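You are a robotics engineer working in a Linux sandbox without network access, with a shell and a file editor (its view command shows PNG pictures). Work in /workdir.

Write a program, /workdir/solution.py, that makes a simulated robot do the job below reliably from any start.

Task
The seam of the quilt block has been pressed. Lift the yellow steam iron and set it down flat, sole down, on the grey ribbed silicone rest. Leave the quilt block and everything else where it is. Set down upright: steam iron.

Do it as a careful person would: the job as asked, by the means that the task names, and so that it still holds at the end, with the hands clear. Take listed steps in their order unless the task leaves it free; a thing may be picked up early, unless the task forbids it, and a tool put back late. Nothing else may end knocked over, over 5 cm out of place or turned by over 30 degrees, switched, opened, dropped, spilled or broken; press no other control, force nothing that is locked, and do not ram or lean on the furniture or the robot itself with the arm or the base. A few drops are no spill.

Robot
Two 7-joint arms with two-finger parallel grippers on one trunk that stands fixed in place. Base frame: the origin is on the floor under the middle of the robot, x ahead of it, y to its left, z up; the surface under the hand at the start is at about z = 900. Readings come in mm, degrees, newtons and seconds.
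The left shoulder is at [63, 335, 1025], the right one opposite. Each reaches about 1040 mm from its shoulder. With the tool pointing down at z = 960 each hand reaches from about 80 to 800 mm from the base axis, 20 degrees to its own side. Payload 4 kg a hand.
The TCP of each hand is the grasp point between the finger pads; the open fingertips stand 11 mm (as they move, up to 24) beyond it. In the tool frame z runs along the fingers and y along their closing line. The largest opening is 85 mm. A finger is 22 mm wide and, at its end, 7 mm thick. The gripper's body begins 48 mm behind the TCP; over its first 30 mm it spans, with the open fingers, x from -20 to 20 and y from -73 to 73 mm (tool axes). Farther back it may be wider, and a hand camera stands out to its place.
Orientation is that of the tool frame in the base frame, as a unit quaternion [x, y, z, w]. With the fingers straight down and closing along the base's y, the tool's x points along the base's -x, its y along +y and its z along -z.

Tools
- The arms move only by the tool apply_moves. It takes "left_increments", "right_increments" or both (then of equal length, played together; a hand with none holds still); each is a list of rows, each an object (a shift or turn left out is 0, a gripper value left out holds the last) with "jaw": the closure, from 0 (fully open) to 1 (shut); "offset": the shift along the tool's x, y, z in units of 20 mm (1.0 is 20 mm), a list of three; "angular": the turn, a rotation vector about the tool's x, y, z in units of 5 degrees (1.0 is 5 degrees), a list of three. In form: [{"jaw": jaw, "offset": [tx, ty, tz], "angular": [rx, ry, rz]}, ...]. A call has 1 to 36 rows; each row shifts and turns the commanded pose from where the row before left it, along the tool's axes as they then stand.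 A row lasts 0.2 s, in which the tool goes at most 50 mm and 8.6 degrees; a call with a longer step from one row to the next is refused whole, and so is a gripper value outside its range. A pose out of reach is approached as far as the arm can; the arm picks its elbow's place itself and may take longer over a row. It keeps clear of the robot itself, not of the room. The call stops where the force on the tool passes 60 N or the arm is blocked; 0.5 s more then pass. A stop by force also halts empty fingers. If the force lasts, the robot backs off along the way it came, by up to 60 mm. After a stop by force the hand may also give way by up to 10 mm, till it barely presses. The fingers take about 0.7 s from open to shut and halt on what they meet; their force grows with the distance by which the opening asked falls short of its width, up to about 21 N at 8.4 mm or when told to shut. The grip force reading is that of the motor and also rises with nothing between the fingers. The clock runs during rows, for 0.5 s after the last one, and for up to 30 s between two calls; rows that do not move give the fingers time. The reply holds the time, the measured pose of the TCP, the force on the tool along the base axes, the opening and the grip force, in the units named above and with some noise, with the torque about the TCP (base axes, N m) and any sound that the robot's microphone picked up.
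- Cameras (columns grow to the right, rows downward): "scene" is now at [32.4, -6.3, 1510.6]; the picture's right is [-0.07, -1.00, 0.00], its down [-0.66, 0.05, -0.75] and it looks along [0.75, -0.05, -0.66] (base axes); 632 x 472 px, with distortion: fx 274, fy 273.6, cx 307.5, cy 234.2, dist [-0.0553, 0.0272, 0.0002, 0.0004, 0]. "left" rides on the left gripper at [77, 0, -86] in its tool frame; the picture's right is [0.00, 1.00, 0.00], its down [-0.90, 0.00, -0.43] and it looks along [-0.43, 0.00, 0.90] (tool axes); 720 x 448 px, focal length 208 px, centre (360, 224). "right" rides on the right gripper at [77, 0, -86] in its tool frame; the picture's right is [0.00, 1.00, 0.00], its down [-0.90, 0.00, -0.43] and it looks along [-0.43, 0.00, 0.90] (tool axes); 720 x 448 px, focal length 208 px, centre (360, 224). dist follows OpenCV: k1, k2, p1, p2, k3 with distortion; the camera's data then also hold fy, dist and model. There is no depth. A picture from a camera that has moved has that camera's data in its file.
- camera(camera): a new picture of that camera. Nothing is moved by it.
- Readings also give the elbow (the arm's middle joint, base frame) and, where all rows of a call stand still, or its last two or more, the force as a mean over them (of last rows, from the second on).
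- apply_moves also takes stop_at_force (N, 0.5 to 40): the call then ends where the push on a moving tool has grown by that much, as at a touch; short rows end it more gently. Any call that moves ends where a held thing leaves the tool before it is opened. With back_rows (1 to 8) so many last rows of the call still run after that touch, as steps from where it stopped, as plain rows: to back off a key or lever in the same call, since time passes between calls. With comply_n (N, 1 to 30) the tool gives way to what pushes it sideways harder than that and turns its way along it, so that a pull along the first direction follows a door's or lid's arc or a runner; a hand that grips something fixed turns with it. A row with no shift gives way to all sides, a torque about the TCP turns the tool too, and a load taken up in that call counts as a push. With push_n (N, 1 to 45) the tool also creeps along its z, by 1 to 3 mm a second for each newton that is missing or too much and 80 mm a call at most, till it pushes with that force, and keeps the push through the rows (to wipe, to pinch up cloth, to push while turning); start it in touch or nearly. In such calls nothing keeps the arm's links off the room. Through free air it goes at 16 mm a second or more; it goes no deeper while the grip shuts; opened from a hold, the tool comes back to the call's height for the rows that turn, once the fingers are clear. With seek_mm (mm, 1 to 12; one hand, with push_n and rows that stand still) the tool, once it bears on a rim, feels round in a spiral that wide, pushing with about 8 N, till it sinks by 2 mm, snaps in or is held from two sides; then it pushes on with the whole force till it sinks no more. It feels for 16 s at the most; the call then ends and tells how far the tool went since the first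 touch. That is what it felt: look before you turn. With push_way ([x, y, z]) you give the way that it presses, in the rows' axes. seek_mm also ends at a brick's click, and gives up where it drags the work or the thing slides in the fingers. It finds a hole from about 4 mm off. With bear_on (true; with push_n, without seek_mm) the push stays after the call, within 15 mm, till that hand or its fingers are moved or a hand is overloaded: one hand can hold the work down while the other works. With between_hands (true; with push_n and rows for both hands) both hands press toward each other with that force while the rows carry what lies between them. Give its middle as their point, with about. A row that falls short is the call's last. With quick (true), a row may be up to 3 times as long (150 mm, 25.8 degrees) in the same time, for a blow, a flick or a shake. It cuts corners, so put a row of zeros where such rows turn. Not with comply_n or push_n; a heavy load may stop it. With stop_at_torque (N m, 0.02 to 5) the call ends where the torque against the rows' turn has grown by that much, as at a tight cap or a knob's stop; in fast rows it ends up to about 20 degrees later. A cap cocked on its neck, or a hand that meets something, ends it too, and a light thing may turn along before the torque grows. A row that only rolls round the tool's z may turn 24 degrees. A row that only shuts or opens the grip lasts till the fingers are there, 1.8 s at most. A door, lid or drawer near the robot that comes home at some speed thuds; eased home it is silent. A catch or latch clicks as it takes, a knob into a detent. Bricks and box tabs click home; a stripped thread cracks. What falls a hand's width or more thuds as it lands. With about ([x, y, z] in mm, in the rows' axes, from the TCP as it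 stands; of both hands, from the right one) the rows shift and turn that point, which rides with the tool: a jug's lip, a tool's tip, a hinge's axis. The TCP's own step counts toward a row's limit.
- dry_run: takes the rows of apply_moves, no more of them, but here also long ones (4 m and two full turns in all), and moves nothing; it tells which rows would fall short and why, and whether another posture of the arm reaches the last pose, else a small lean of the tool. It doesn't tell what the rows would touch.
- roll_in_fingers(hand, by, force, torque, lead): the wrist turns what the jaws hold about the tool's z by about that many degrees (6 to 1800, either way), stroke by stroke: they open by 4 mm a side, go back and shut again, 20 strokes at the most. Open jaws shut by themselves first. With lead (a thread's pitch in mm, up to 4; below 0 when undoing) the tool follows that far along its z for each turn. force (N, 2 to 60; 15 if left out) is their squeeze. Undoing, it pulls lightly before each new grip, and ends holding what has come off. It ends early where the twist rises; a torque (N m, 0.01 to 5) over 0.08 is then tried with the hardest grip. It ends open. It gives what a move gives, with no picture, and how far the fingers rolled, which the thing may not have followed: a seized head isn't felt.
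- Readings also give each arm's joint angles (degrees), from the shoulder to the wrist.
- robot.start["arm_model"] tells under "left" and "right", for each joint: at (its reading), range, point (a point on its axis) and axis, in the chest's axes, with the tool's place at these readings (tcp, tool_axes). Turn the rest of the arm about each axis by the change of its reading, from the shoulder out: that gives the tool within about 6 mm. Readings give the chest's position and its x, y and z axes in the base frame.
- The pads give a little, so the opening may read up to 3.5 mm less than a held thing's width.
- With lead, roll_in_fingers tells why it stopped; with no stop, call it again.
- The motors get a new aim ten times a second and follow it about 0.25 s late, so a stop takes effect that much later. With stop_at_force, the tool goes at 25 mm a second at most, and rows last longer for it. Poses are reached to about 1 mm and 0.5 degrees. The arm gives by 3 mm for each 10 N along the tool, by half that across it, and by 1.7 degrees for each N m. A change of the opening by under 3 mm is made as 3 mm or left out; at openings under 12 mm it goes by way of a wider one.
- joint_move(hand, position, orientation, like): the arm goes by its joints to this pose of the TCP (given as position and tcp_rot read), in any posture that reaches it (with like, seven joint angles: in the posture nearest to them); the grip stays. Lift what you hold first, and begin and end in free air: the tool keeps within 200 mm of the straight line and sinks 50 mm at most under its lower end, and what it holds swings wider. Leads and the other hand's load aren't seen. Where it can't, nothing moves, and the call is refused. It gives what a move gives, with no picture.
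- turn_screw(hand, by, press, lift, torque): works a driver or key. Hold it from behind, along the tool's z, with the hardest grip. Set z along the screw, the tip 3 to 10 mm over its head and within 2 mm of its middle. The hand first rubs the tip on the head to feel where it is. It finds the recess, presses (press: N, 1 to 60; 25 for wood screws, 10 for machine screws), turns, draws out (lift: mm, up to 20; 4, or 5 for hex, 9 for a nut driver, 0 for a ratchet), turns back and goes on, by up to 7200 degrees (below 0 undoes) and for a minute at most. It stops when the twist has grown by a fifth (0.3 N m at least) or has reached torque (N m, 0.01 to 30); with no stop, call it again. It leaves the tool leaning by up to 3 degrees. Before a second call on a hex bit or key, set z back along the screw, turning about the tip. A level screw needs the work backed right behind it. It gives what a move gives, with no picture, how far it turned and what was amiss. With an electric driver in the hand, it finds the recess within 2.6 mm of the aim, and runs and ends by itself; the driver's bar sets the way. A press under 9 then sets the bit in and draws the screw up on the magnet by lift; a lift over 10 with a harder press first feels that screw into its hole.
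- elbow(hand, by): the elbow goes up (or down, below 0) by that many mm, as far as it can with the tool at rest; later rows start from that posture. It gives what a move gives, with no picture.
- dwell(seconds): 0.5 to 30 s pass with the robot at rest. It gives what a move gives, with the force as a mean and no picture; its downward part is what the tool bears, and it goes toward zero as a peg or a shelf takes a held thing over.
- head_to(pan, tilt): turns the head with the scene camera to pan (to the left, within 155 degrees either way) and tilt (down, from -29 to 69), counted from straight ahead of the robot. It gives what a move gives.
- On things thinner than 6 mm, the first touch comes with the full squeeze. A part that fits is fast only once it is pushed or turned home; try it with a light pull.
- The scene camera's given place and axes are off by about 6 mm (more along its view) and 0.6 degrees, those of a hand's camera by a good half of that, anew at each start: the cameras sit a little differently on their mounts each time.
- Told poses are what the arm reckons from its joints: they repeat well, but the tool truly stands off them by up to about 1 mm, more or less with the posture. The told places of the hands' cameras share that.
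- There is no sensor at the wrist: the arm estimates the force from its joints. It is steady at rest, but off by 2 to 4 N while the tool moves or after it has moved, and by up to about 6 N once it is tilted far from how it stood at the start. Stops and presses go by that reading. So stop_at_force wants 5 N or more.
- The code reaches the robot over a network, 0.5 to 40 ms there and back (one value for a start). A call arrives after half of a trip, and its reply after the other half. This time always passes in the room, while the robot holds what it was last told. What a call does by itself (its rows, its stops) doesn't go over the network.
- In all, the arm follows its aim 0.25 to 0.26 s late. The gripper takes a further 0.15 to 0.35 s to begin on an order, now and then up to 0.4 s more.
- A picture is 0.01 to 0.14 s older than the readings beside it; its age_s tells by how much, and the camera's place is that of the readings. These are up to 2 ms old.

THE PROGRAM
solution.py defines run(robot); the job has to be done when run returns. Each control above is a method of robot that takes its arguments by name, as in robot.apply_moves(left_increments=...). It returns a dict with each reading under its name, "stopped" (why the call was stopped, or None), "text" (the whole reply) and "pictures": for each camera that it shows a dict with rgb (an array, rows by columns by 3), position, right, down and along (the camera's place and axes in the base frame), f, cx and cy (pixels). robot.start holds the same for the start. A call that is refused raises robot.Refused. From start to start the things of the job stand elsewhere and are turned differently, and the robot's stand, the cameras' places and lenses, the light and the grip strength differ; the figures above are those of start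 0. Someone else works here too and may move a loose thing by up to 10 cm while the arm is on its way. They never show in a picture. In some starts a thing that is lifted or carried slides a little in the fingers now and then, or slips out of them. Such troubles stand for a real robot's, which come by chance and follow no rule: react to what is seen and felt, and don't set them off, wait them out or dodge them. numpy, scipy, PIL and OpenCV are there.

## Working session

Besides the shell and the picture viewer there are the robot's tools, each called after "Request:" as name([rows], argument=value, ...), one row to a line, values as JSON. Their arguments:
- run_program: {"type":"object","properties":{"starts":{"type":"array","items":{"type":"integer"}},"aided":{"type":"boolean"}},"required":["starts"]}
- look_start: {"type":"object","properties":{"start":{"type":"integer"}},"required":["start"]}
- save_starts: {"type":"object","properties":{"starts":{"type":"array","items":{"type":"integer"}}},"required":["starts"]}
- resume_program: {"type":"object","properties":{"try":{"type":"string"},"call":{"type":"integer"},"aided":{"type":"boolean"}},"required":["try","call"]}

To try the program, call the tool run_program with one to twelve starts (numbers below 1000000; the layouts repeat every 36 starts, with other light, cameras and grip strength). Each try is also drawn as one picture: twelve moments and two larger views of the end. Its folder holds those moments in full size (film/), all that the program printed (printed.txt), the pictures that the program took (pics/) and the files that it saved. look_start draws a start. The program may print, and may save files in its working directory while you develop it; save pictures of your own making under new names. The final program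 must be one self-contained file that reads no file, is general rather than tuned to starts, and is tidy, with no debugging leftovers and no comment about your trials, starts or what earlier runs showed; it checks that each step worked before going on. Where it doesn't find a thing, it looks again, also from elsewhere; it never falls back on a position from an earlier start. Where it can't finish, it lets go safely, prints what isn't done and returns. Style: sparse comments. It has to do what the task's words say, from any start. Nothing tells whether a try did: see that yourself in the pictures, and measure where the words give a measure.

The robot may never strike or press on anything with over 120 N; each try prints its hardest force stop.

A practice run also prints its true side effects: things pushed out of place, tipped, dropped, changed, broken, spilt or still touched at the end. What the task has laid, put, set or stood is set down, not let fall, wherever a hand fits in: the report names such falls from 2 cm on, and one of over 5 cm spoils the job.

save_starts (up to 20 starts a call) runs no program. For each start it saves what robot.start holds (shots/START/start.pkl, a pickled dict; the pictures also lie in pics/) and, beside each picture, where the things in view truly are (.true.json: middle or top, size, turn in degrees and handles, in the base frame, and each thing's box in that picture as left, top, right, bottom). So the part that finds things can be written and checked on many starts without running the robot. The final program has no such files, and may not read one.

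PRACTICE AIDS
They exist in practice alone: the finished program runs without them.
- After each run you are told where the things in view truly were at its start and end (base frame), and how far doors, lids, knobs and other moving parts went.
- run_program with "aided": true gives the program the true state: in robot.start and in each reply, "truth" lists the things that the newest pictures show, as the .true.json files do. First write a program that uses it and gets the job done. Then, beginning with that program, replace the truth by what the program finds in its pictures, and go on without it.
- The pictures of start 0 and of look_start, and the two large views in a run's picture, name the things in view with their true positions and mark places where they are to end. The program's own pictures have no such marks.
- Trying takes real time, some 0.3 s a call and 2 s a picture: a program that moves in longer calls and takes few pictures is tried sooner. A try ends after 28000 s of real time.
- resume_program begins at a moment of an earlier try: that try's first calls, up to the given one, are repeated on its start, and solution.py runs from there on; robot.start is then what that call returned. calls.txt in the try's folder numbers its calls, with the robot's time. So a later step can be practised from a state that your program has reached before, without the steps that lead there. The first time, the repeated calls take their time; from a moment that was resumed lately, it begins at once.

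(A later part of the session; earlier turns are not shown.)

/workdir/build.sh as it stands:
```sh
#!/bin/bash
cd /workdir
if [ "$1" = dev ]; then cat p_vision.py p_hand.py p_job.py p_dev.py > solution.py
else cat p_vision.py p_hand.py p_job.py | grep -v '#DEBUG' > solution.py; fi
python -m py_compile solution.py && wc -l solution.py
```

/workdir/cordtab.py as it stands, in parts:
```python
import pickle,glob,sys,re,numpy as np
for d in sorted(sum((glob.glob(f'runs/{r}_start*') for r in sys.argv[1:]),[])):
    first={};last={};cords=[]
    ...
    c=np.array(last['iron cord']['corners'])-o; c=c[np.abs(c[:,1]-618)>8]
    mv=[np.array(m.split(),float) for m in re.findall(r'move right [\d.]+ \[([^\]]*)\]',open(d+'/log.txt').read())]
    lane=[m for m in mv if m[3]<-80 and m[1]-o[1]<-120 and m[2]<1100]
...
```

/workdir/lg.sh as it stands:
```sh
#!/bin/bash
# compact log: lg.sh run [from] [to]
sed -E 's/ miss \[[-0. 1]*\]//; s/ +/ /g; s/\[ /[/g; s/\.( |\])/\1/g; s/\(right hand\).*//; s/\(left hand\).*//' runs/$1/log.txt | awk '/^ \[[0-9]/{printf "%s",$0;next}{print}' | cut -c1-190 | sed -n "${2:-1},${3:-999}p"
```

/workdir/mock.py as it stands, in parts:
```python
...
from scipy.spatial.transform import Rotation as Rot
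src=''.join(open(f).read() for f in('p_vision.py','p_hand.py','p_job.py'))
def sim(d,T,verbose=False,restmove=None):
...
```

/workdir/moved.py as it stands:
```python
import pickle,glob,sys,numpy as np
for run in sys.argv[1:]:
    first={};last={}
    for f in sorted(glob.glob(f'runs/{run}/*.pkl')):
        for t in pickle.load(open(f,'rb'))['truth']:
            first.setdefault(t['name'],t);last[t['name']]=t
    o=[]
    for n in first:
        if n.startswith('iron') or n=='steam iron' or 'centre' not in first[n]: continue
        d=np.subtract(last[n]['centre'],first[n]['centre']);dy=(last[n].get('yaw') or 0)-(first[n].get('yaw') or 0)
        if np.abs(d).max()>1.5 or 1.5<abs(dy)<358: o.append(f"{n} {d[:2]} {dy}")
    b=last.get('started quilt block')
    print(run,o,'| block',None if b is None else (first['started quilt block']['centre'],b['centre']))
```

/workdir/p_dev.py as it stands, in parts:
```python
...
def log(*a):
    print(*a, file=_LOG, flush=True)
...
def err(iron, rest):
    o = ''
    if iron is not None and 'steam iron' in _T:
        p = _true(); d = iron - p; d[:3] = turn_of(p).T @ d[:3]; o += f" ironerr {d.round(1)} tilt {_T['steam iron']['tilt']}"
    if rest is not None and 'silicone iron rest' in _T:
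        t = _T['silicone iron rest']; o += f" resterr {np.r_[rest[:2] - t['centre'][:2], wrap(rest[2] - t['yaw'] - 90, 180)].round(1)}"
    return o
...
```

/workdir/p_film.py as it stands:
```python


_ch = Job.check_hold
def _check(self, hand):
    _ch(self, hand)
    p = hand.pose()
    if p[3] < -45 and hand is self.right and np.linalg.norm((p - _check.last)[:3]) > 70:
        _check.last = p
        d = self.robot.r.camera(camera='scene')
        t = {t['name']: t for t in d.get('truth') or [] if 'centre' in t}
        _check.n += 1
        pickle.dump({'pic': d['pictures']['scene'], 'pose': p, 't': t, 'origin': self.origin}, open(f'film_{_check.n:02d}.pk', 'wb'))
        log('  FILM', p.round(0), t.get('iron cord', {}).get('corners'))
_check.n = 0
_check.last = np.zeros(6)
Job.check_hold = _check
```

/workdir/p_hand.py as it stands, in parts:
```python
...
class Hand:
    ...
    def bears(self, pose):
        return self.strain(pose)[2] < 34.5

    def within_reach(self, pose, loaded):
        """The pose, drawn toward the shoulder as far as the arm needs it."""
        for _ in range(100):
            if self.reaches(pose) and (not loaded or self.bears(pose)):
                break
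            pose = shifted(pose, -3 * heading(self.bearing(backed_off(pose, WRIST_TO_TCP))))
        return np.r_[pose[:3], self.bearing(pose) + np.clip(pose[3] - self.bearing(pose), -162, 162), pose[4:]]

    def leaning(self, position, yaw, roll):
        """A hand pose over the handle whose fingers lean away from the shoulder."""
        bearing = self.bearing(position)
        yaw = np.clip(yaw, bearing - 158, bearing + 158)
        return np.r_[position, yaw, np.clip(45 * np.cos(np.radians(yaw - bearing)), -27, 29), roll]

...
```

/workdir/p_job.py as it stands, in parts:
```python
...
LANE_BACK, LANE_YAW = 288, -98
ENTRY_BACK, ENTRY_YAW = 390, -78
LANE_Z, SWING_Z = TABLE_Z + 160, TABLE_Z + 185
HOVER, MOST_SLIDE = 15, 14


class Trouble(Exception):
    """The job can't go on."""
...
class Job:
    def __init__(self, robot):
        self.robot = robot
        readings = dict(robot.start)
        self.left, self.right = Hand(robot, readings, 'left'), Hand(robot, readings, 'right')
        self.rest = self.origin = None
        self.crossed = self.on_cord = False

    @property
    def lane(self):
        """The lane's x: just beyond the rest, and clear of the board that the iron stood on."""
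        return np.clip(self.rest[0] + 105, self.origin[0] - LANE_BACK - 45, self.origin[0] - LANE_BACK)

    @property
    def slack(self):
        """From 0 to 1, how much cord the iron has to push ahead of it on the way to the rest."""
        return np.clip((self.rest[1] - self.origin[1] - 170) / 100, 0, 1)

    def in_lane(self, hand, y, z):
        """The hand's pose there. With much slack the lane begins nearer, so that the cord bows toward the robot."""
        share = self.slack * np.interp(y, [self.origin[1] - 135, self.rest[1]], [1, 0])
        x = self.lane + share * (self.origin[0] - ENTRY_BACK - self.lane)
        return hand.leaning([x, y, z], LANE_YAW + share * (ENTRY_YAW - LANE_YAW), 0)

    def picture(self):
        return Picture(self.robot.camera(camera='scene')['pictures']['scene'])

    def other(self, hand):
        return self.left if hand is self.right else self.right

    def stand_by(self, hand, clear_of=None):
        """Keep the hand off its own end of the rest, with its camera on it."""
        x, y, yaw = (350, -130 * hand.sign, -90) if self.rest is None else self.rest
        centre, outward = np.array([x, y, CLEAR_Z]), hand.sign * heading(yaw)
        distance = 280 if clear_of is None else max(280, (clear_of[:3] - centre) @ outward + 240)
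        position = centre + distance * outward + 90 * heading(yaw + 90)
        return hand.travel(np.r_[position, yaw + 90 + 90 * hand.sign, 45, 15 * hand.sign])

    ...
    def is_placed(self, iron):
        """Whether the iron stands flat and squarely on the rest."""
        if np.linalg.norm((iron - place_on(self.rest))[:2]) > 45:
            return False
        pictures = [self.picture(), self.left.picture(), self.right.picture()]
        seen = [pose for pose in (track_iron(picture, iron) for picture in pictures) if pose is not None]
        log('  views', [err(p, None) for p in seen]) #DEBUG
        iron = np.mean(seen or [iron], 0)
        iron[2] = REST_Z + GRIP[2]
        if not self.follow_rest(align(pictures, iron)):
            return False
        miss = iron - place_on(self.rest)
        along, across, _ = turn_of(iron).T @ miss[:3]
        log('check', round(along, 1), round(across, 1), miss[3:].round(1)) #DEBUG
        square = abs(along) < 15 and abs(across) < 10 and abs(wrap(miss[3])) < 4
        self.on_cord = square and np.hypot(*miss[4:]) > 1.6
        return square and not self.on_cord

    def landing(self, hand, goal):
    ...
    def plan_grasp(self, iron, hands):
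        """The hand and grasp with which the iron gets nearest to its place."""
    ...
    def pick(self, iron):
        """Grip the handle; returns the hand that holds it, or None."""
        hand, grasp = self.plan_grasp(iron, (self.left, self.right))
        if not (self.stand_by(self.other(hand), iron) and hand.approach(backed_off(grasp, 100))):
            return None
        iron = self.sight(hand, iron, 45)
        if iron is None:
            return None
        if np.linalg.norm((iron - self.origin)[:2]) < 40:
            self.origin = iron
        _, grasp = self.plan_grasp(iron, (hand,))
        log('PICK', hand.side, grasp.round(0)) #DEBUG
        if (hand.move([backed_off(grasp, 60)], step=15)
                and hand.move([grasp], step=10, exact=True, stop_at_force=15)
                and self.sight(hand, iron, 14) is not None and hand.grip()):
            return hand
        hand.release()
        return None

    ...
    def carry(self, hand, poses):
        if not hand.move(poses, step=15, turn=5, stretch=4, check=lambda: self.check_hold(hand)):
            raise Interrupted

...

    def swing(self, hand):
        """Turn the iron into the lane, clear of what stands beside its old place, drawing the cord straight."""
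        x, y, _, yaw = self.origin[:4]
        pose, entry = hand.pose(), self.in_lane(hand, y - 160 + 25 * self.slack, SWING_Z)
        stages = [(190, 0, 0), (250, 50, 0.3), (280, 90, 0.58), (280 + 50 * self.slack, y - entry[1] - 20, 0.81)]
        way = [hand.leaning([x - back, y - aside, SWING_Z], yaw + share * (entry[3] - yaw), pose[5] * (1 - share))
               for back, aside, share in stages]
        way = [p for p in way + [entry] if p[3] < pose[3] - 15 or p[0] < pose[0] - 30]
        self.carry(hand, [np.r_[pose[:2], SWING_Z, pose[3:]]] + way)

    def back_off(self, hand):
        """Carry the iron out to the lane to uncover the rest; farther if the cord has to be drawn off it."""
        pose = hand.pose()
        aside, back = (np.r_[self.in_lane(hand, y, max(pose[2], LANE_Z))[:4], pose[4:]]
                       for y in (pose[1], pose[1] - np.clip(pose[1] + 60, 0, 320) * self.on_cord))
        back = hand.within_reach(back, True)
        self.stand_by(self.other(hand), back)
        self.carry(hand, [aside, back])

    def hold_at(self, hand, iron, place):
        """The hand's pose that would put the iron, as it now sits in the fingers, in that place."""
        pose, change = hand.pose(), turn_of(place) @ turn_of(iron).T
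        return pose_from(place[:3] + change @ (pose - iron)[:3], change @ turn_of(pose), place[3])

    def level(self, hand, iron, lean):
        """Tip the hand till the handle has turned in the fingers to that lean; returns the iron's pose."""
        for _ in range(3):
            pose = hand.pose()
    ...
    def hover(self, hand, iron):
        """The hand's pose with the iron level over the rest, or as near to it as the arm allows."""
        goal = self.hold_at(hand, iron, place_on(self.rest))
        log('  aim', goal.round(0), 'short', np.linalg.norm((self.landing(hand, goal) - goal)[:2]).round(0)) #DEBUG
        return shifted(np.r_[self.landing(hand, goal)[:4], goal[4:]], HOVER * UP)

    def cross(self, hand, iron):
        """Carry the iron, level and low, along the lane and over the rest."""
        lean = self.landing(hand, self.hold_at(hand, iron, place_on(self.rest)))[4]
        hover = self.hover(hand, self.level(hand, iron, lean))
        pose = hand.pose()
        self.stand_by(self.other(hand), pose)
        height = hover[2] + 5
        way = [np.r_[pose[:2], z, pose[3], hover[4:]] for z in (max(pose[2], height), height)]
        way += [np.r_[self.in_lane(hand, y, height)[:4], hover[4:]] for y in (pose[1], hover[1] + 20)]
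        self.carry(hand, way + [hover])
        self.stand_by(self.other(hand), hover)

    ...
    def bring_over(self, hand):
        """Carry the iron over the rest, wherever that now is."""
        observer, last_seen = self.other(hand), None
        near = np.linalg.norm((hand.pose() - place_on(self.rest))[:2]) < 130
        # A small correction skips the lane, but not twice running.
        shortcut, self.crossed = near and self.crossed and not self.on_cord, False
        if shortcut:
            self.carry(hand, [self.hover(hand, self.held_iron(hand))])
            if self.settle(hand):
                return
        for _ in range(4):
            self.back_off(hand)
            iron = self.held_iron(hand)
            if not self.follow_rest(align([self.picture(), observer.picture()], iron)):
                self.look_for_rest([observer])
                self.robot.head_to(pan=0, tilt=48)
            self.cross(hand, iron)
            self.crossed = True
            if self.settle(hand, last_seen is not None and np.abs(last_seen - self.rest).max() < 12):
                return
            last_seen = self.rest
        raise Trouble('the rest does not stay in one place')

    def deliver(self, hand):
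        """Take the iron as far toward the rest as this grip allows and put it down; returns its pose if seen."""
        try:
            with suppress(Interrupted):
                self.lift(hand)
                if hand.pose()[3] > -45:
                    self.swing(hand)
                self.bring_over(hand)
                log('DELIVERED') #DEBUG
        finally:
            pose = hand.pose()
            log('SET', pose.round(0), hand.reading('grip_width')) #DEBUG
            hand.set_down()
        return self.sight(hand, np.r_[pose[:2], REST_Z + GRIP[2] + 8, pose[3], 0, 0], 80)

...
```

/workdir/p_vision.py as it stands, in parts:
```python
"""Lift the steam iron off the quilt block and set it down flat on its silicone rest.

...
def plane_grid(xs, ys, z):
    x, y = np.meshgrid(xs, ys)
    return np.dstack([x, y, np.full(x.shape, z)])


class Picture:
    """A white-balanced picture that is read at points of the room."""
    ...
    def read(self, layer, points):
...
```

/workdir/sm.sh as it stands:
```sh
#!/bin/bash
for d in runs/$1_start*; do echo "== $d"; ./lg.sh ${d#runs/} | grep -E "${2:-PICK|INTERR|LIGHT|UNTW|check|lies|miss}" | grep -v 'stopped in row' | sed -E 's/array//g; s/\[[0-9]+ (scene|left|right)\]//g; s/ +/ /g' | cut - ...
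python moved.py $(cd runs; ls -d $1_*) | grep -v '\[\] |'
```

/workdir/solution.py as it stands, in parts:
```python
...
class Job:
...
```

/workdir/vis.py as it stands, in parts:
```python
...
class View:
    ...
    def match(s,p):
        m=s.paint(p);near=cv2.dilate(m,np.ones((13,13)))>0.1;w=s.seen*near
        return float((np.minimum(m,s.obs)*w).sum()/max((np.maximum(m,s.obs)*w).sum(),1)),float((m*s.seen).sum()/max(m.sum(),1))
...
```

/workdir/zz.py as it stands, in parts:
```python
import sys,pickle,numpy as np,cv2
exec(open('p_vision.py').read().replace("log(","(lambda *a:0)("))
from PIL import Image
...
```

View /workdir/pics/a.png

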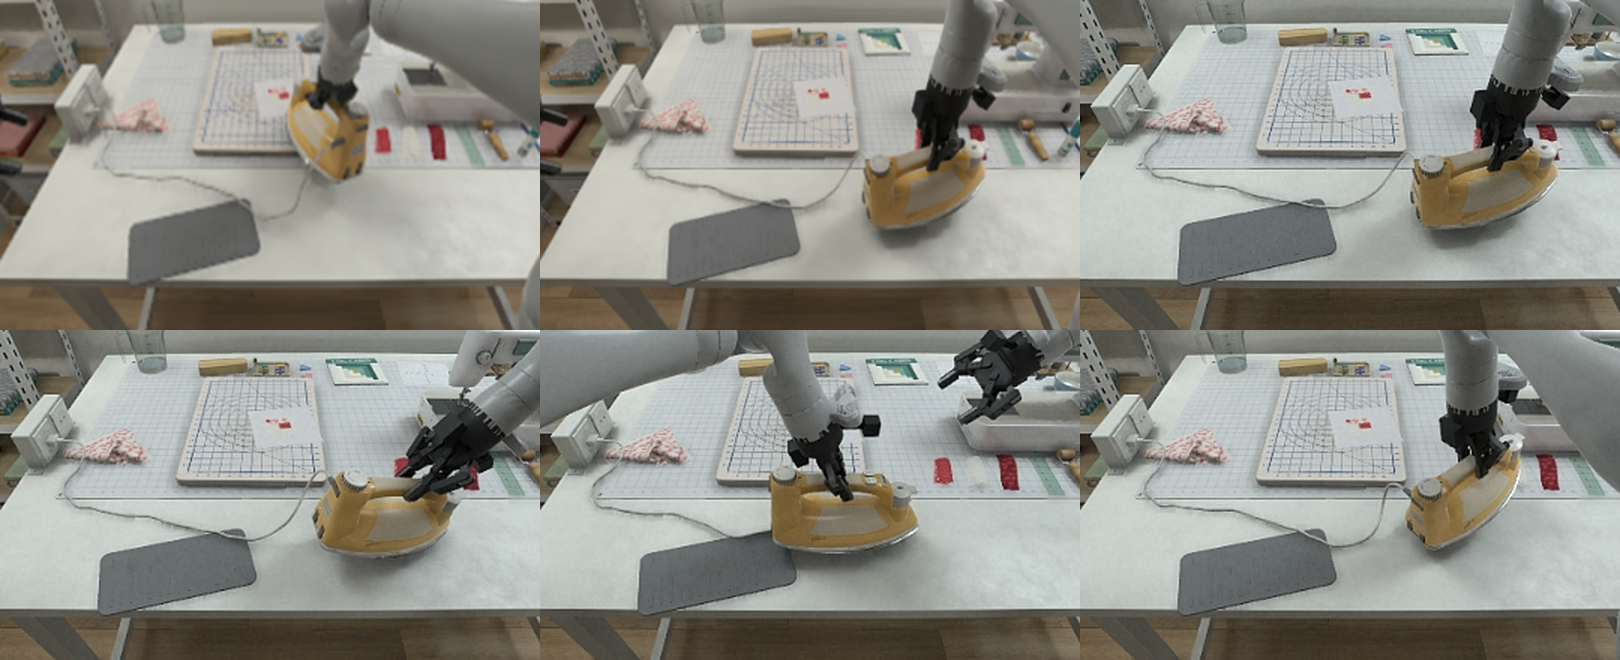

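```bash
cd /workdir; cat > afterswing.py <<'EOF'
import sys,pickle,glob,re,numpy as np,cv2
exec(open('p_vision.py').read().replace("log(","(lambda *a:0)("))
from PIL import Image
ims=[]
for d in sorted(sum((glob.glob(f'runs/{r}_start*') for r in sys.argv[1:]),[])):
    L=open(d+'/log.txt').read()
    m=re.search(r'\[(\d+) scene\]\s+\[\d+ right\]\s+held[^\n]*\n(?:[^\n]*\n){1,6}?\s+rest',L)
    first={}
    for f in sorted(glob.glob(d+'/*.pkl'))[:3]:
        for t in pickle.load(open(f,'rb'))['truth']: first.setdefault(t['name'],t)
    o=np.array(first['steam iron']['centre']); r=np.array(first['silicone iron rest']['centre'])-o
    if not m or r[1]<220: continue
    pic=pickle.load(open(f'{d}/{int(m[1]):02d}_scene.pkl','rb'))['pic'];p=Picture(pic)
    xs=o[0]+np.arange(-60,-480,-3.6);ys=o[1]+np.arange(680,-120,-3.6)
    im=p.read(pic['rgb'],plane_grid(xs,ys,903.0).transpose(1,0,2)).copy()
    im=np.clip((im/np.percentile(im,92))**1.8*240,0,255).astype(np.uint8)
    cv2.putText(im,d[5:].replace('start',''),(2,112),0,.4,(255,0,0));ims.append(im)
n=7
while len(ims)%n: ims.append(ims[0]*0)
Image.fromarray(np.vstack([np.hstack(ims[i:i+n]) for i in range(0,len(ims),n)])).save('pics/a.png')
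EOF
python3 afterswing.py 024 025 027 028 030 032 033
```

```text
(no output)
```

View /workdir/pics/a.png

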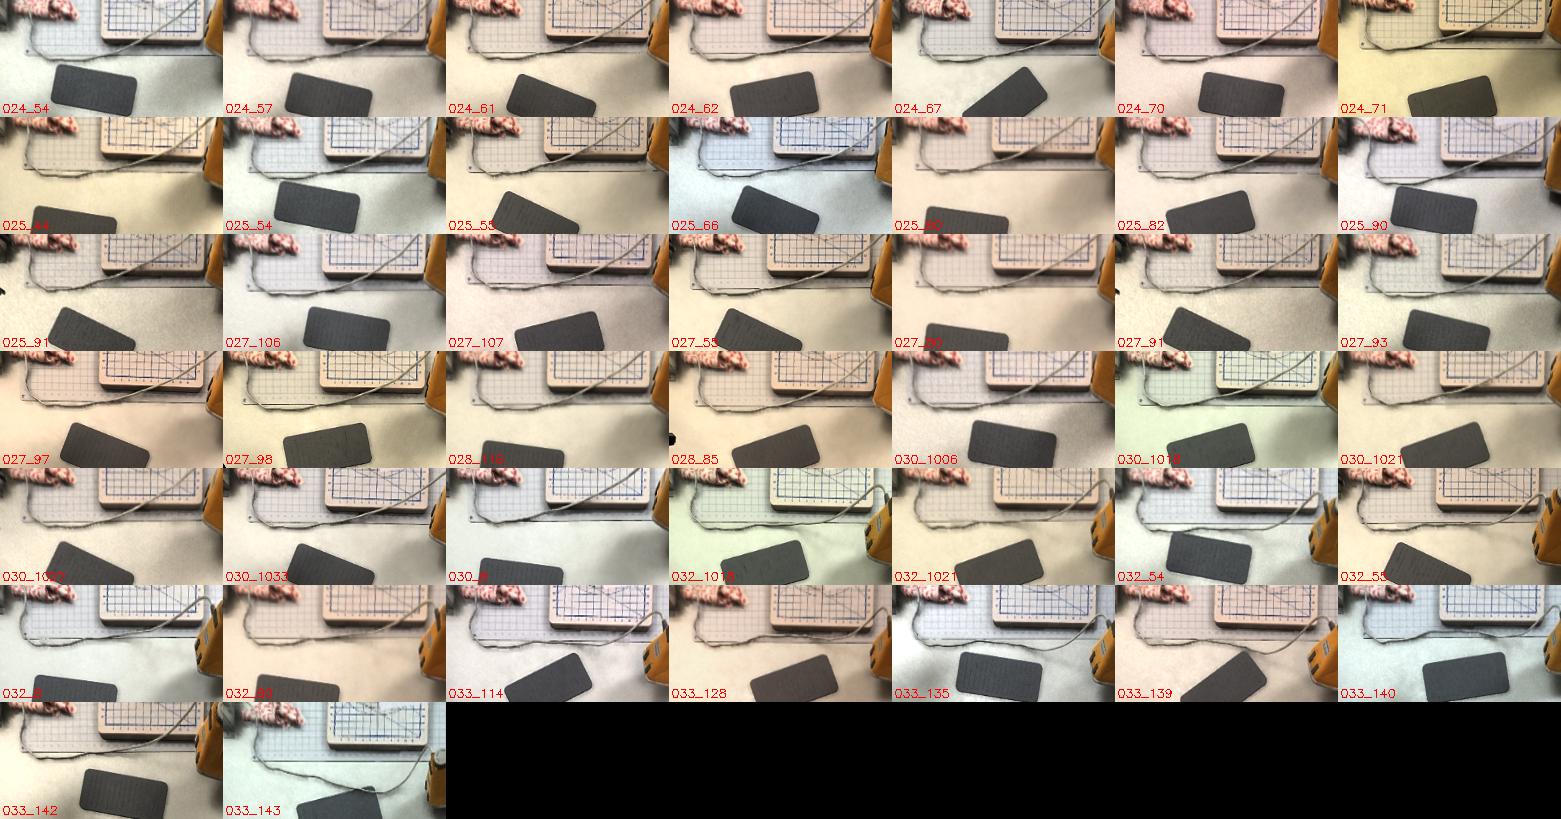

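```bash
cd /workdir; cp p_job.py p_job_v7.py; python3 - <<'EOF'
s=open('p_job.py').read()
def rep(a,b):
    global s
    assert s.count(a)==1,a
    s=s.replace(a,b)
rep('''        self.crossed = self.on_cord = False
''','''        self.crossed = self.cord_drawn = False
        self.snags = 0
''')
rep('''    @property
    def slack(self):
        """From 0 to 1, how much cord the iron has to push ahead of it on the way to the rest."""
        return np.clip((self.rest[1] - self.origin[1] - 170) / 100, 0, 1)

    def in_lane(self, hand, y, z):
        """The hand's pose there. With much slack the lane begins nearer, so that the cord bows toward the robot."""
        share = self.slack * np.interp(y, [self.origin[1] - 135, self.rest[1]], [1, 0])
        x = self.lane + share * (self.origin[0] - ENTRY_BACK - self.lane)
        return hand.leaning([x, y, z], LANE_YAW + share * (ENTRY_YAW - LANE_YAW), 0)
''','''    def in_lane(self, hand, y, z):
        """The hand's place and yaw there. A long lane begins nearer, so that the slack cord bows toward the robot."""
        long = 0 if self.snags else np.interp(self.rest[1] - self.origin[1], [170, 270], [0, 1])
        share = long * np.interp(y, [self.origin[1] - 135, self.rest[1]], [1, 0])
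        x = self.lane + share * (self.origin[0] - ENTRY_BACK - self.lane)
        y = max(y, self.origin[1] - 160 + 25 * long)
        return hand.leaning([x, y, z], LANE_YAW + share * (ENTRY_YAW - LANE_YAW), 0)[:4]
''')
rep('''        self.on_cord = square and np.hypot(*miss[4:]) > 1.6
        return square and not self.on_cord
''','''        if square and np.hypot(*(miss[4:] - FLAT_LOOK)) > 1.2:
            self.snags, self.cord_drawn = self.snags + 1, False
            if self.snags > 2:
                raise Trouble('it does not look quite flat, as if it stood on its cord')
            return False
        return square
''')
rep('''HOVER, MOST_SLIDE = 15, 14
''','''HOVER, MOST_SLIDE = 15, 14
# The pitch and roll that the painted model gives for an iron that stands flat.
FLAT_LOOK = np.array([0.2, 0.35])
''')
rep('''        hand, grasp = self.plan_grasp(iron, (self.left, self.right))
''','''        right_only = not self.cord_drawn and self.right.bears(self.right.leaning(iron[:3], iron[3], 0))
        hand, grasp = self.plan_grasp(iron, (self.right,) if right_only else (self.left, self.right))
''')
a=s.index('    def swing(self, hand):'); b=s.index('    def hold_at(')
s=s[:a]+'''    def swing(self, hand):
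        """Turn the iron into the lane, clear of what stands beside its old place."""
        x, y, _, yaw = self.origin[:4]
        stages = [(190, 0, 0), (250, 50, 0.3), (280, 90, 0.58), (280, 140, 0.81), (x - self.lane, 160, 1)]
        pose = hand.pose()
        way = [hand.leaning([x - back, y - aside, SWING_Z], yaw + share * (LANE_YAW - yaw), pose[5] * (1 - share))
               for back, aside, share in stages]
        way = [p for p in way if p[3] < pose[3] - 15 or p[0] < pose[0] - 30]
        self.carry(hand, [np.r_[pose[:2], SWING_Z, pose[3:]]] + way)

    def draw_cord(self, hand):
        """Carry the iron away from the plug till the cord lies straight. The left hand gets only part of the way."""
        pose = hand.pose()
        end = -20 if hand is self.left else self.origin[1] - (230 if self.snags else 160)
        way = [np.r_[self.lane, y, max(pose[2], LANE_Z), LANE_YAW, pose[4:]] for y in (pose[1], end)]
        self.stand_by(self.other(hand), way[-1])
        self.carry(hand, way)
        self.crossed, self.cord_drawn = False, hand is self.right

    def back_off(self, hand):
        """Carry the iron out to the lane to uncover the rest."""
        pose = hand.pose()
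        aside = hand.within_reach(np.r_[self.in_lane(hand, pose[1], max(pose[2], LANE_Z)), pose[4:]], True)
        self.stand_by(self.other(hand), aside)
        self.carry(hand, [aside])

'''+s[b:]
rep("np.r_[self.in_lane(hand, y, height)[:4], hover[4:]]","np.r_[self.in_lane(hand, y, height), hover[4:]]")
rep("near and self.crossed and not self.on_cord, False","near and self.crossed, False")
rep('''                self.bring_over(hand)
''','''                if not self.cord_drawn:
                    self.draw_cord(hand)
                if self.cord_drawn:
                    self.bring_over(hand)
''')
open('p_job.py','w').write(s)
EOF
grep -n "on_cord\|slack" p_job.py; sed -n '/def deliver/,$p' p_job.py; python3 - <<'EOF'
import glob,re,numpy as np
o=[]
for d in sorted(glob.glob('/workdir/runs/0[23]*_start*')):
    try: L=open(d+'/log.txt').read().split('\n')
    except: continue
    for i,l in enumerate(L):
        m=re.match(r'check (\S+) (\S+) \[(.*)\]',l)
        if m:
            v=[x for x in L[max(0,i-8):i] if 'views' in x]; t=re.findall(r'tilt (\d+)',v[-1]) if v else []
            if t and t[0]=='0' and abs(float(m[1]))<15: p,r=map(float,m[3].split()[1:]); o.append(np.hypot(p-.2,r-.35))
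print(np.sort(o)[-6:].round(2))
EOF
```

```text
56:        """The hand's place and yaw there. A long lane begins nearer, so that the slack cord bows toward the robot."""
    def deliver(self, hand):
        """Take the iron as far toward the rest as this grip allows and put it down; returns its pose if seen."""
        try:
            with suppress(Interrupted):
                self.lift(hand)
                if hand.pose()[3] > -45:
                    self.swing(hand)
                if not self.cord_drawn:
                    self.draw_cord(hand)
                if self.cord_drawn:
                    self.bring_over(hand)
                log('DELIVERED') #DEBUG
        finally:
            pose = hand.pose()
            log('SET', pose.round(0), hand.reading('grip_width')) #DEBUG
            hand.set_down()
        return self.sight(hand, np.r_[pose[:2], REST_Z + GRIP[2] + 8, pose[3], 0, 0], 80)

    def do(self):
        hands, iron = (self.left, self.right), None
        for attempts_left in range(14, -1, -1):
            if iron is None or np.linalg.norm((iron - place_on(self.rest))[:2]) < 30:
                for hand in hands:
                    self.stand_by(hand)
                if self.rest is None:
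                    self.look_for_rest(hands)
                iron = self.look_for('iron', search_iron, hands)
                if self.origin is None:
                    self.origin = iron
                if self.is_placed(iron):
                    return
            hand = self.pick(iron) if attempts_left else None
            iron = self.deliver(hand) if hand else None
        raise Trouble('the iron would not stand flat and squarely on the rest')


def run(robot):
    try:
        Job(robot).do()
        print('The iron stands flat on its rest.')
    except (Trouble, robot.Refused) as reason:
        print(f'Not done: the iron is not confirmed to stand on its rest, because {reason}.')
[0.59 0.59 0.63 0.66 0.68 0.94]
```

```bash
cd /workdir; cat > p_fault2.py <<'EOF'


# test of the retry: a slack first swing (may leave the cord on the rest), and the first square check always counts as a snag
_draw = Job.draw_cord
def _swing(self, hand):
    x, y, _, yaw = self.origin[:4]
    pose, entry = hand.pose(), hand.leaning([x - 390, y - 135, SWING_Z], -78, 0)
    stages = [(190, 0, 0), (250, 50, 0.3), (280, 90, 0.58), (330, 115, 0.81)]
    way = [hand.leaning([x - back, y - aside, SWING_Z], yaw + share * (entry[3] - yaw), pose[5] * (1 - share)) for back, aside, share in stages]
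    way = [p for p in way + [entry] if p[3] < pose[3] - 15 or p[0] < pose[0] - 30]
    self.carry(hand, [np.r_[pose[:2], SWING_Z, pose[3:]]] + way)
def _d(self, hand):
    if self.snags: return _draw(self, hand)
    self.cord_drawn = True
Job.swing, Job.draw_cord = _swing, _d
_ip = Job.is_placed
def _is(self, iron):
    r = _ip(self, iron)
    if r and not self.snags:
        log('check FAKE SNAG'); self.snags, self.cord_drawn = 1, False
        return False
    return r
Job.is_placed = _is
EOF
./build.sh dev; cat p_film.py p_fault2.py >> solution.py; python3 -m py_compile solution.py
```

```text
898 solution.py
```

Request:
run_program(starts=[143,8,1021,139], aided=true)

```text
start 143: the program ran to its end; ended at 306 s after 234 calls; force stops 0; side effects: none; picture: runs/034_start143/film.png
truly, at the start (base frame, mm): steam iron middle [891.0, -90.0, 997.0], turned 52.0 degrees; silicone iron rest middle [441.0, 184.0, 903.0], turned 15.0 degrees; iron cord middle [669.0, 215.0, 921.0]; iron heat dial middle [814.0, -187.0, 1073.0], turned to 0.0 degrees (shut 0.0, open 210.0); checked fabric strip middle [733.0, -332.0, 903.0], its own corners [[688.0, -301.0, 903.0], [688.0, -339.0, 903.0], [779.0, -360.0, 903.0], [778.0, -323.0, 903.0]], 100% lying open; flowered fabric strip middle [734.0, -337.0, 904.0], its own corners [[689.0, -307.0, 904.0], [690.0, -344.0, 904.0], [780.0, -365.0, 903.0], [779.0, -328.0, 903.0]], 100% lying open; dotted fabric strip middle [736.0, -340.0, 906.0], its own corners [[687.0, -317.0, 906.0], [692.0, -352.0, 903.0], [785.0, -363.0, 904.0], [779.0, -326.0, 903.0]], 100% lying open
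truly, at the end (base frame, mm): steam iron middle [409.0, 286.0, 977.0], turned -61.0 degrees; silicone iron rest middle [413.0, 277.0, 903.0], turned 29.0 degrees; iron filler lid middle [454.0, 206.0, 1012.0], turned to -0.0 degrees (shut 0.0, open 88.0); iron steam button middle [432.0, 268.0, 1042.0], slid to -0.0 (shut 0.0, open 4.0); iron spray button middle [413.0, 257.0, 1042.0], slid to -0.0 (shut 0.0, open 4.0); iron heat dial middle [349.0, 394.0, 1053.0], turned to 0.0 degrees (shut 0.0, open 210.0); sewn centre patches middle [883.0, -31.0, 926.0], its own corners [[849.0, -5.0, 926.0], [860.0, -68.0, 926.0], [917.0, -58.0, 926.0], [907.0, 5.0, 926.0]], 100% lying open; started quilt block middle [902.0, -41.0, 926.0], its own corners [[800.0, 32.0, 926.0], [829.0, -143.0, 926.0], [1004.0, -114.0, 930.0], [975.0, 61.0, 926.0]], 100% lying open; sewn leaf patch middle [926.0, -25.0, 926.0], its own corners [[908.0, 5.0, 926.0], [918.0, -58.0, 926.0], [944.0, -54.0, 926.0], [933.0, 9.0, 926.0]], 100% lying open; pressing board middle [934.0, 40.0, 914.0], turned -91.0 degrees
truly, parts that move: iron heat dial turns from 0 (shut) to 210 (open) degrees: 0 at the start, 0 to 0 on the way, 0 at the end; thread tension dial turns from -90 (shut) to 90 (open) degrees: -0 at the start, -0 to -0 on the way, -0 at the end; iron steam button slides from 0 (shut) to 4 (open) mm: -0 at the start, -0 to -0 on the way, -0 at the end; iron filler lid turns from 0 (shut) to 88 (open) degrees: -0 at the start, -0 to -0 on the way, -0 at the end; bobbin cover slides from 0 (shut) to 45 (open) mm: 0 at the start, 0 to 0 on the way, 0 at the end; iron spray button slides from 0 (shut) to 4 (open) mm: -0 at the start, -0 to -0 on the way, -0 at the end; seam roller wheel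 turns from 0 (shut) to 360 (open) degrees: 5.5 at the start, 5.5 to 5.5 on the way, 5.5 at the end; presser foot lever turns from 0 (shut) to 50 (open) degrees: 49.4 at the start, 49.4 to 49.4 on the way, 49.4 at the end
The iron stands flat on its rest.

start 8: the program ran to its end; ended at 282 s after 206 calls; force stops 0; side effects: none; picture: runs/034_start8/film.png
truly, at the start (base frame, mm): steam iron middle [891.0, -90.0, 997.0], turned 52.0 degrees; silicone iron rest middle [418.0, 327.0, 903.0], turned 172.0 degrees; iron cord middle [669.0, 215.0, 921.0]; checked fabric strip middle [733.0, -332.0, 903.0], its own corners [[688.0, -301.0, 903.0], [688.0, -339.0, 903.0], [779.0, -360.0, 903.0], [778.0, -323.0, 903.0]], 100% lying open; flowered fabric strip middle [734.0, -337.0, 904.0], its own corners [[689.0, -307.0, 904.0], [690.0, -344.0, 904.0], [780.0, -365.0, 903.0], [779.0, -328.0, 903.0]], 100% lying open; dotted fabric strip middle [736.0, -340.0, 906.0], its own corners [[687.0, -317.0, 906.0], [692.0, -352.0, 903.0], [785.0, -363.0, 904.0], [779.0, -326.0, 903.0]], 100% lying open
truly, at the end (base frame, mm): steam iron middle [419.0, 342.0, 977.0], turned -99.0 degrees; silicone iron rest middle [418.0, 327.0, 903.0], turned 172.0 degrees; iron heat dial middle [438.0, 465.0, 1053.0], turned to 0.0 degrees (shut 0.0, open 210.0); iron filler lid middle [406.0, 252.0, 1012.0], turned to -0.0 degrees (shut 0.0, open 88.0); iron spray button middle [405.0, 317.0, 1042.0], slid to -0.0 (shut 0.0, open 4.0); iron steam button middle [425.0, 314.0, 1042.0], slid to -0.0 (shut 0.0, open 4.0); iron cord middle [600.0, 447.0, 924.0]
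truly, parts that move: thread tension dial turns from -90 (shut) to 90 (open) degrees: -0 at the start, -0 to -0 on the way, -0 at the end; iron heat dial turns from 0 (shut) to 210 (open) degrees: 0 at the start, 0 to 0 on the way, 0 at the end; iron steam button slides from 0 (shut) to 4 (open) mm: -0 at the start, -0 to -0 on the way, -0 at the end; iron spray button slides from 0 (shut) to 4 (open) mm: -0 at the start, -0 to -0 on the way, -0 at the end; iron filler lid turns from 0 (shut) to 88 (open) degrees: -0 at the start, -0 to -0 on the way, -0 at the end; bobbin cover slides from 0 (shut) to 45 (open) mm: 0 at the start, 0 to 0 on the way, 0 at the end; seam roller wheel turns from 0 (shut) to 360 (open) degrees: 5.5 at the start, 5.5 to 5.5 on the way, 5.5 at the end; presser foot lever turns from 0 (shut) to 50 (open) degrees: 49.4 at the start, 49.4 to 49.4 on the way, 49.4 at the end
The iron stands flat on its rest.

start 1021: the program ran to its end; ended at 195 s after 142 calls; force stops 0; side effects: none; picture: runs/034_start1021/film.png
truly, at the start (base frame, mm): steam iron middle [841.0, -90.0, 997.0], turned 52.0 degrees; silicone iron rest middle [410.0, 214.0, 903.0], turned -161.0 degrees; iron cord middle [619.0, 215.0, 921.0]; iron heat dial middle [764.0, -187.0, 1073.0], turned to 0.0 degrees (shut 0.0, open 210.0); checked fabric strip middle [683.0, -332.0, 903.0], its own corners [[638.0, -301.0, 903.0], [638.0, -339.0, 903.0], [729.0, -360.0, 903.0], [728.0, -323.0, 903.0]], 100% lying open; flowered fabric strip middle [685.0, -337.0, 904.0], its own corners [[639.0, -307.0, 904.0], [640.0, -344.0, 904.0], [730.0, -365.0, 903.0], [729.0, -328.0, 903.0]], 100% lying open; dotted fabric strip middle [686.0, -340.0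, 906.0], its own corners [[637.0, -316.0, 906.0], [643.0, -352.0, 903.0], [735.0, -363.0, 904.0], [729.0, -326.0, 903.0]], 100% lying open; iron steam button middle [850.0, -62.0, 1063.0], slid to -0.0 (shut 0.0, open 4.0); pale dotted fabric strip middle [683.0, -417.0, 903.0], its own corners [[630.0, -383.0, 903.0], [628.0, -420.0, 903.0], [737.0, -448.0, 903.0], [738.0, -411.0, 903.0]], 100% lying open; iron spray button middle [866.0, -75.0, 1063.0], slid to -0.0 (shut 0.0, open 4.0); pale flowered fabric strip middle [685.0, -421.0, 904.0], its own corners [[628.0, -394.0, 904.0], [631.0, -431.0, 903.0], [742.0, -445.0, 903.0], [739.0, -408.0, 903.0]], 100% lying open; plain fabric strip middle [686.0, -425.0, 905.0], its own corners [[628.0, -401.0, 907.0], [632.0, -436.0, 903.0], [744.0, -448.0, 903.0], [740.0, -411.0, 904.0]], 100% lying open
truly, at the end (base frame, mm): steam iron middle [406.0, 224.0, 977.0], turned -71.0 degrees; silicone iron rest middle [410.0, 214.0, 903.0], turned -161.0 degrees; iron filler lid middle [437.0, 138.0, 1012.0], turned to -0.0 degrees (shut 0.0, open 88.0); iron steam button middle [425.0, 202.0, 1042.0], slid to -0.0 (shut 0.0, open 4.0); iron spray button middle [405.0, 195.0, 1042.0], slid to -0.0 (shut 0.0, open 4.0); iron heat dial middle [365.0, 341.0, 1053.0], turned to 0.0 degrees (shut 0.0, open 210.0); sewn centre patches middle [833.0, -31.0, 926.0], its own corners [[799.0, -5.0, 926.0], [810.0, -67.0, 926.0], [867.0, -58.0, 926.0], [857.0, 5.0, 926.0]], 100% lying open; started quilt block middle [852.0, -41.0, 926.0], its own corners [[750.0, 33.0, 926.0], [779.0, -143.0, 926.0], [954.0, -114.0, 930.0], [925.0, 62.0, 926.0]], 100% lying open; sewn leaf patch middle [876.0, -24.0, 926.0], its own corners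 [[858.0, 5.0, 926.0], [868.0, -58.0, 926.0], [894.0, -54.0, 926.0], [883.0, 9.0, 926.0]], 100% lying open; pressing board middle [884.0, 40.0, 914.0], turned -91.0 degrees; iron cord middle [535.0, 441.0, 921.0]
truly, parts that move: iron heat dial turns from 0 (shut) to 210 (open) degrees: 0 at the start, 0 to 0 on the way, 0 at the end; iron steam button slides from 0 (shut) to 4 (open) mm: -0 at the start, -0 to -0 on the way, -0 at the end; iron spray button slides from 0 (shut) to 4 (open) mm: -0 at the start, -0 to -0 on the way, -0 at the end; thread tension dial turns from -90 (shut) to 90 (open) degrees: -0 at the start, -0 to -0 on the way, -0 at the end; presser foot lever turns from 0 (shut) to 50 (open) degrees: 49.4 at the start, 49.4 to 49.4 on the way, 49.4 at the end; iron filler lid turns from 0 (shut) to 88 (open) degrees: -0 at the start, -0 to -0 on the way, -0 at the end; bobbin cover slides from 0 (shut) to 45 (open) mm: 0 at the start, 0 to 0 on the way, 0 at the end; seam roller wheel turns from 0 (shut) to 360 (open) degrees: 5.5 at the start, 5.5 to 5.5 on the way, 5.5 at the end
The iron stands flat on its rest.

start 139: the program ran to its end; ended at 179 s after 132 calls; force stops 0; side effects: none; picture: runs/034_start139/film.png
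truly, at the start (base frame, mm): steam iron middle [791.0, -140.0, 997.0], turned 52.0 degrees; silicone iron rest middle [355.0, 145.0, 903.0], turned -143.0 degrees; iron cord middle [569.0, 165.0, 921.0]; iron heat dial middle [714.0, -237.0, 1073.0], turned to 0.0 degrees (shut 0.0, open 210.0); checked fabric strip middle [633.0, -382.0, 903.0], its own corners [[588.0, -351.0, 903.0], [588.0, -389.0, 903.0], [679.0, -410.0, 903.0], [678.0, -373.0, 903.0]], 100% lying open; flowered fabric strip middle [635.0, -387.0, 904.0], its own corners [[589.0, -357.0, 904.0], [590.0, -394.0, 904.0], [680.0, -415.0, 903.0], [679.0, -378.0, 903.0]], 100% lying open; dotted fabric strip middle [636.0, -390.0, 906.0], its own corners [[587.0, -366.0, 906.0], [593.0, -402.0, 903.0], [685.0, -413.0, 904.0], [679.0, -376.0, 903.0]], 100% lying open; iron steam button middle [800.0, -112.0, 1063.0], slid to -0.0 (shut 0.0, open 4.0); iron spray button middle [816.0, -125.0, 1063.0], slid to -0.0 (shut 0.0, open 4.0); pale dotted fabric strip middle [633.0, -467.0, 903.0], its own corners [[580.0, -433.0, 903.0], [578.0, -470.0, 903.0], [687.0, -498.0, 903.0], [688.0, -461.0, 903.0]], 100% lying open; pale flowered fabric strip middle [635.0, -471.0, 904.0], its own corners [[578.0, -444.0, 904.0], [581.0, -481.0, 903.0], [692.0, -495.0, 903.0], [689.0, -458.0, 903.0]], 100% lying open; plain fabric strip middle [636.0, -475.0, 905.0], its own corners [[578.0, -451.0, 907.0], [582.0, -486.0, 903.0], [694.0, -498.0, 903.0], [690.0, -461.0, 904.0]], 100% lying open; leaf print cotton middle [716.0, 369.0, 912.0], its own corners [[661.0, 326.0, 903.0], [687.0, 255.0, 905.0], [831.0, 353.0, 908.0], [718.0, 513.0, 900.0]], 52% lying open; sewn centre patches middle [783.0, -81.0, 926.0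], its own corners [[749.0, -55.0, 926.0], [760.0, -117.0, 926.0], [817.0, -108.0, 926.0], [807.0, -45.0, 926.0]], 100% lying open; started quilt block middle [802.0, -91.0, 926.0], its own corners [[700.0, -17.0, 926.0], [729.0, -193.0, 926.0], [904.0, -164.0, 930.0], [875.0, 12.0, 926.0]], 100% lying open
truly, at the end (base frame, mm): steam iron middle [345.0, 157.0, 977.0], turned -53.0 degrees; silicone iron rest middle [355.0, 145.0, 903.0], turned -143.0 degrees; iron filler lid middle [400.0, 84.0, 1012.0], turned to -0.0 degrees (shut 0.0, open 88.0); iron steam button middle [370.0, 141.0, 1042.0], slid to -0.0 (shut 0.0, open 4.0); sewn centre patches middle [783.0, -81.0, 926.0], its own corners [[749.0, -55.0, 926.0], [760.0, -117.0, 926.0], [817.0, -108.0, 926.0], [807.0, -45.0, 926.0]], 100% lying open; iron spray button middle [353.0, 129.0, 1042.0], slid to -0.0 (shut 0.0, open 4.0); started quilt block middle [802.0, -91.0, 926.0], its own corners [[700.0, -17.0, 926.0], [729.0, -193.0, 926.0], [904.0, -164.0, 930.0], [875.0, 12.0, 926.0]], 100% lying open; sewn leaf patch middle [826.0, -74.0, 926.0], its own corners [[808.0, -45.0, 926.0], [818.0, -108.0, 926.0], [844.0, -104.0, 926.0], [833.0, -41.0, 926.0]], 100% lying open; pressing board middle [834.0, -10.0, 914.0], turned -91.0 degrees; iron heat dial middle [271.0, 256.0, 1053.0], turned to 0.0 degrees (shut 0.0, open 210.0); iron cord middle [424.0, 482.0, 917.0]
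truly, parts that move: iron heat dial turns from 0 (shut) to 210 (open) degrees: 0 at the start, 0 to 0 on the way, 0 at the end; iron steam button slides from 0 (shut) to 4 (open) mm: -0 at the start, -0 to -0 on the way, -0 at the end; iron spray button slides from 0 (shut) to 4 (open) mm: -0 at the start, -0 to -0 on the way, -0 at the end; thread tension dial turns from -90 (shut) to 90 (open) degrees: -0 at the start, -0 to -0 on the way, -0 at the end; presser foot lever turns from 0 (shut) to 50 (open) degrees: 49.4 at the start, 49.4 to 49.4 on the way, 49.4 at the end; bobbin cover slides from 0 (shut) to 45 (open) mm: 0 at the start, 0 to 0 on the way, 0 at the end; presser foot slides from 0 (shut) to 9 (open) mm: 8.9 at the start, 8.9 to 8.9 on the way, 8.9 at the end; iron filler lid turns from 0 (shut) to 88 (open) degrees: -0 at the start, -0 to -0 on the way, -0 at the end
The iron stands flat on its rest.
```

```bash
cd /workdir; python3 - <<'EOF'
import pickle,glob
last=None
for f in sorted(glob.glob('runs/034_start143/*.pkl')):
    t={x['name']:x for x in pickle.load(open(f,'rb'))['truth']}
    s=(t['silicone iron rest']['centre'],t['silicone iron rest']['yaw'])
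    if s!=last: print(f[-14:],s,t['steam iron']['centre'],t['steam iron']['tilt'])
    last=s
EOF
./lg.sh 034_start143 | grep -E "PICK|SET|check|LIGHT| rest|stopped|found" | sed -E 's/resterr.*//; s/ironerr.*//; s/miss \[[^]]*\]//; s/ q \[.*\]//' | cut -c1-120; ./sm.sh 034 'PICK|check' | cut -c1-70 | sed -n '/start139/,/start143/p;/start8/,$p' | head -30
```

```text
3/01_scene.pkl ([441.0, 184.0, 903.0], 15.0) [891.0, -90.0, 997.0] 0
3/11_scene.pkl ([413.0, 277.0, 903.0], 29.0) [440.0, 207.0, 988.0] 8
found rest [428 172 -75] 
 [2 scene]found iron [884 -113 1032 52 -0 -0] 
PICK right [881 -107 1046 51 30 24]
 rest [439 187 -75] 
SET [434 211 1061 -76 -31 5] 33.5
 move right 80.6 [437 210 1051 -76 -32 4]  F [3.4, 2.3, -8.7] w 33.5 stopped in row 8 
 [14 scene]found iron [443 217 1017 -77 0 1] 
 rest None 
PICK left [442 221 1029 -77 22 0]
 lies 14 11 
 rest [412 277 -61] 
 lies 1 1 
SET [398 303 1042 -61 25 1] 33.5
 move left 136.1 [397 304 1031 -61 25 1]  F [-0.2, 2.5, -13.2] w 33.5 stopped in row 7 
 [35 scene]found iron [397 297 1020 -61 -1 1] 
 rest [412 276 -61] 
check 1.3 0.7 [0.1 -0.1 0.7]
check FAKE SNAG
PICK left [398 303 1029 -61 24 0]
SET [548 -20 1061 -98 24 0] 33.5
 move left 179.9 [548 -20 1025 -98 24 0]  F [-0.5, 0.5, -12.2] w 33.5 stopped in row 15 
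PICK right [548 -22 1022 -98 -27 0]
 rest [413 277 -61] 
 lies 3 0 
SET [433 186 1058 -60 3 -4] 34.1
 move right 253.6 [432 187 1044 -60 2 -4]  F [0.2, 1.4, -10.6] w 34.1 stopped in row 10 
PICK left [433 186 1029 -61 26 -0]
 lies 1 1 
SET [399 302 1040 -61 27 -1] 33.5
 move left 289.6 [400 302 1029 -61 27 -1]  F [-0.5, 1.2, -13.9] w 33.5 stopped in row 7 
 [68 scene]found iron [399 297 1019 -61 -1 1] 
 rest [412 276 -61] 
check 2.1 2.4 [0.4 -0.1 0.9]
== runs/034_start139
PICK right [779 -153 1047 52 28 -1]
check -1.1 3.2 [-0.1 0.2 0.8]
check FAKE SNAG
PICK right [337 177 1027 -53 -19 -0]
check -1.4 0.7 [-0.4 0.3 0.7]
== runs/034_start143
== runs/034_start8
PICK right [879 -104 1043 52 30 23]
PICK left [411 271 1027 -98 1 0]
check -7.6 -2.6 [-0.5 -0.1 0.3]
check FAKE SNAG
PICK left [423 368 1027 -99 -11 -1]
PICK right [546 -21 1023 -98 -27 0]
PICK left [412 285 1027 -97 -0 0]
check -5.4 0.1 [-0.6 -0.1 0.3]
034_start143 ['silicone iron rest [-28.  93.] 14.0'] | block ([902.0, 
```

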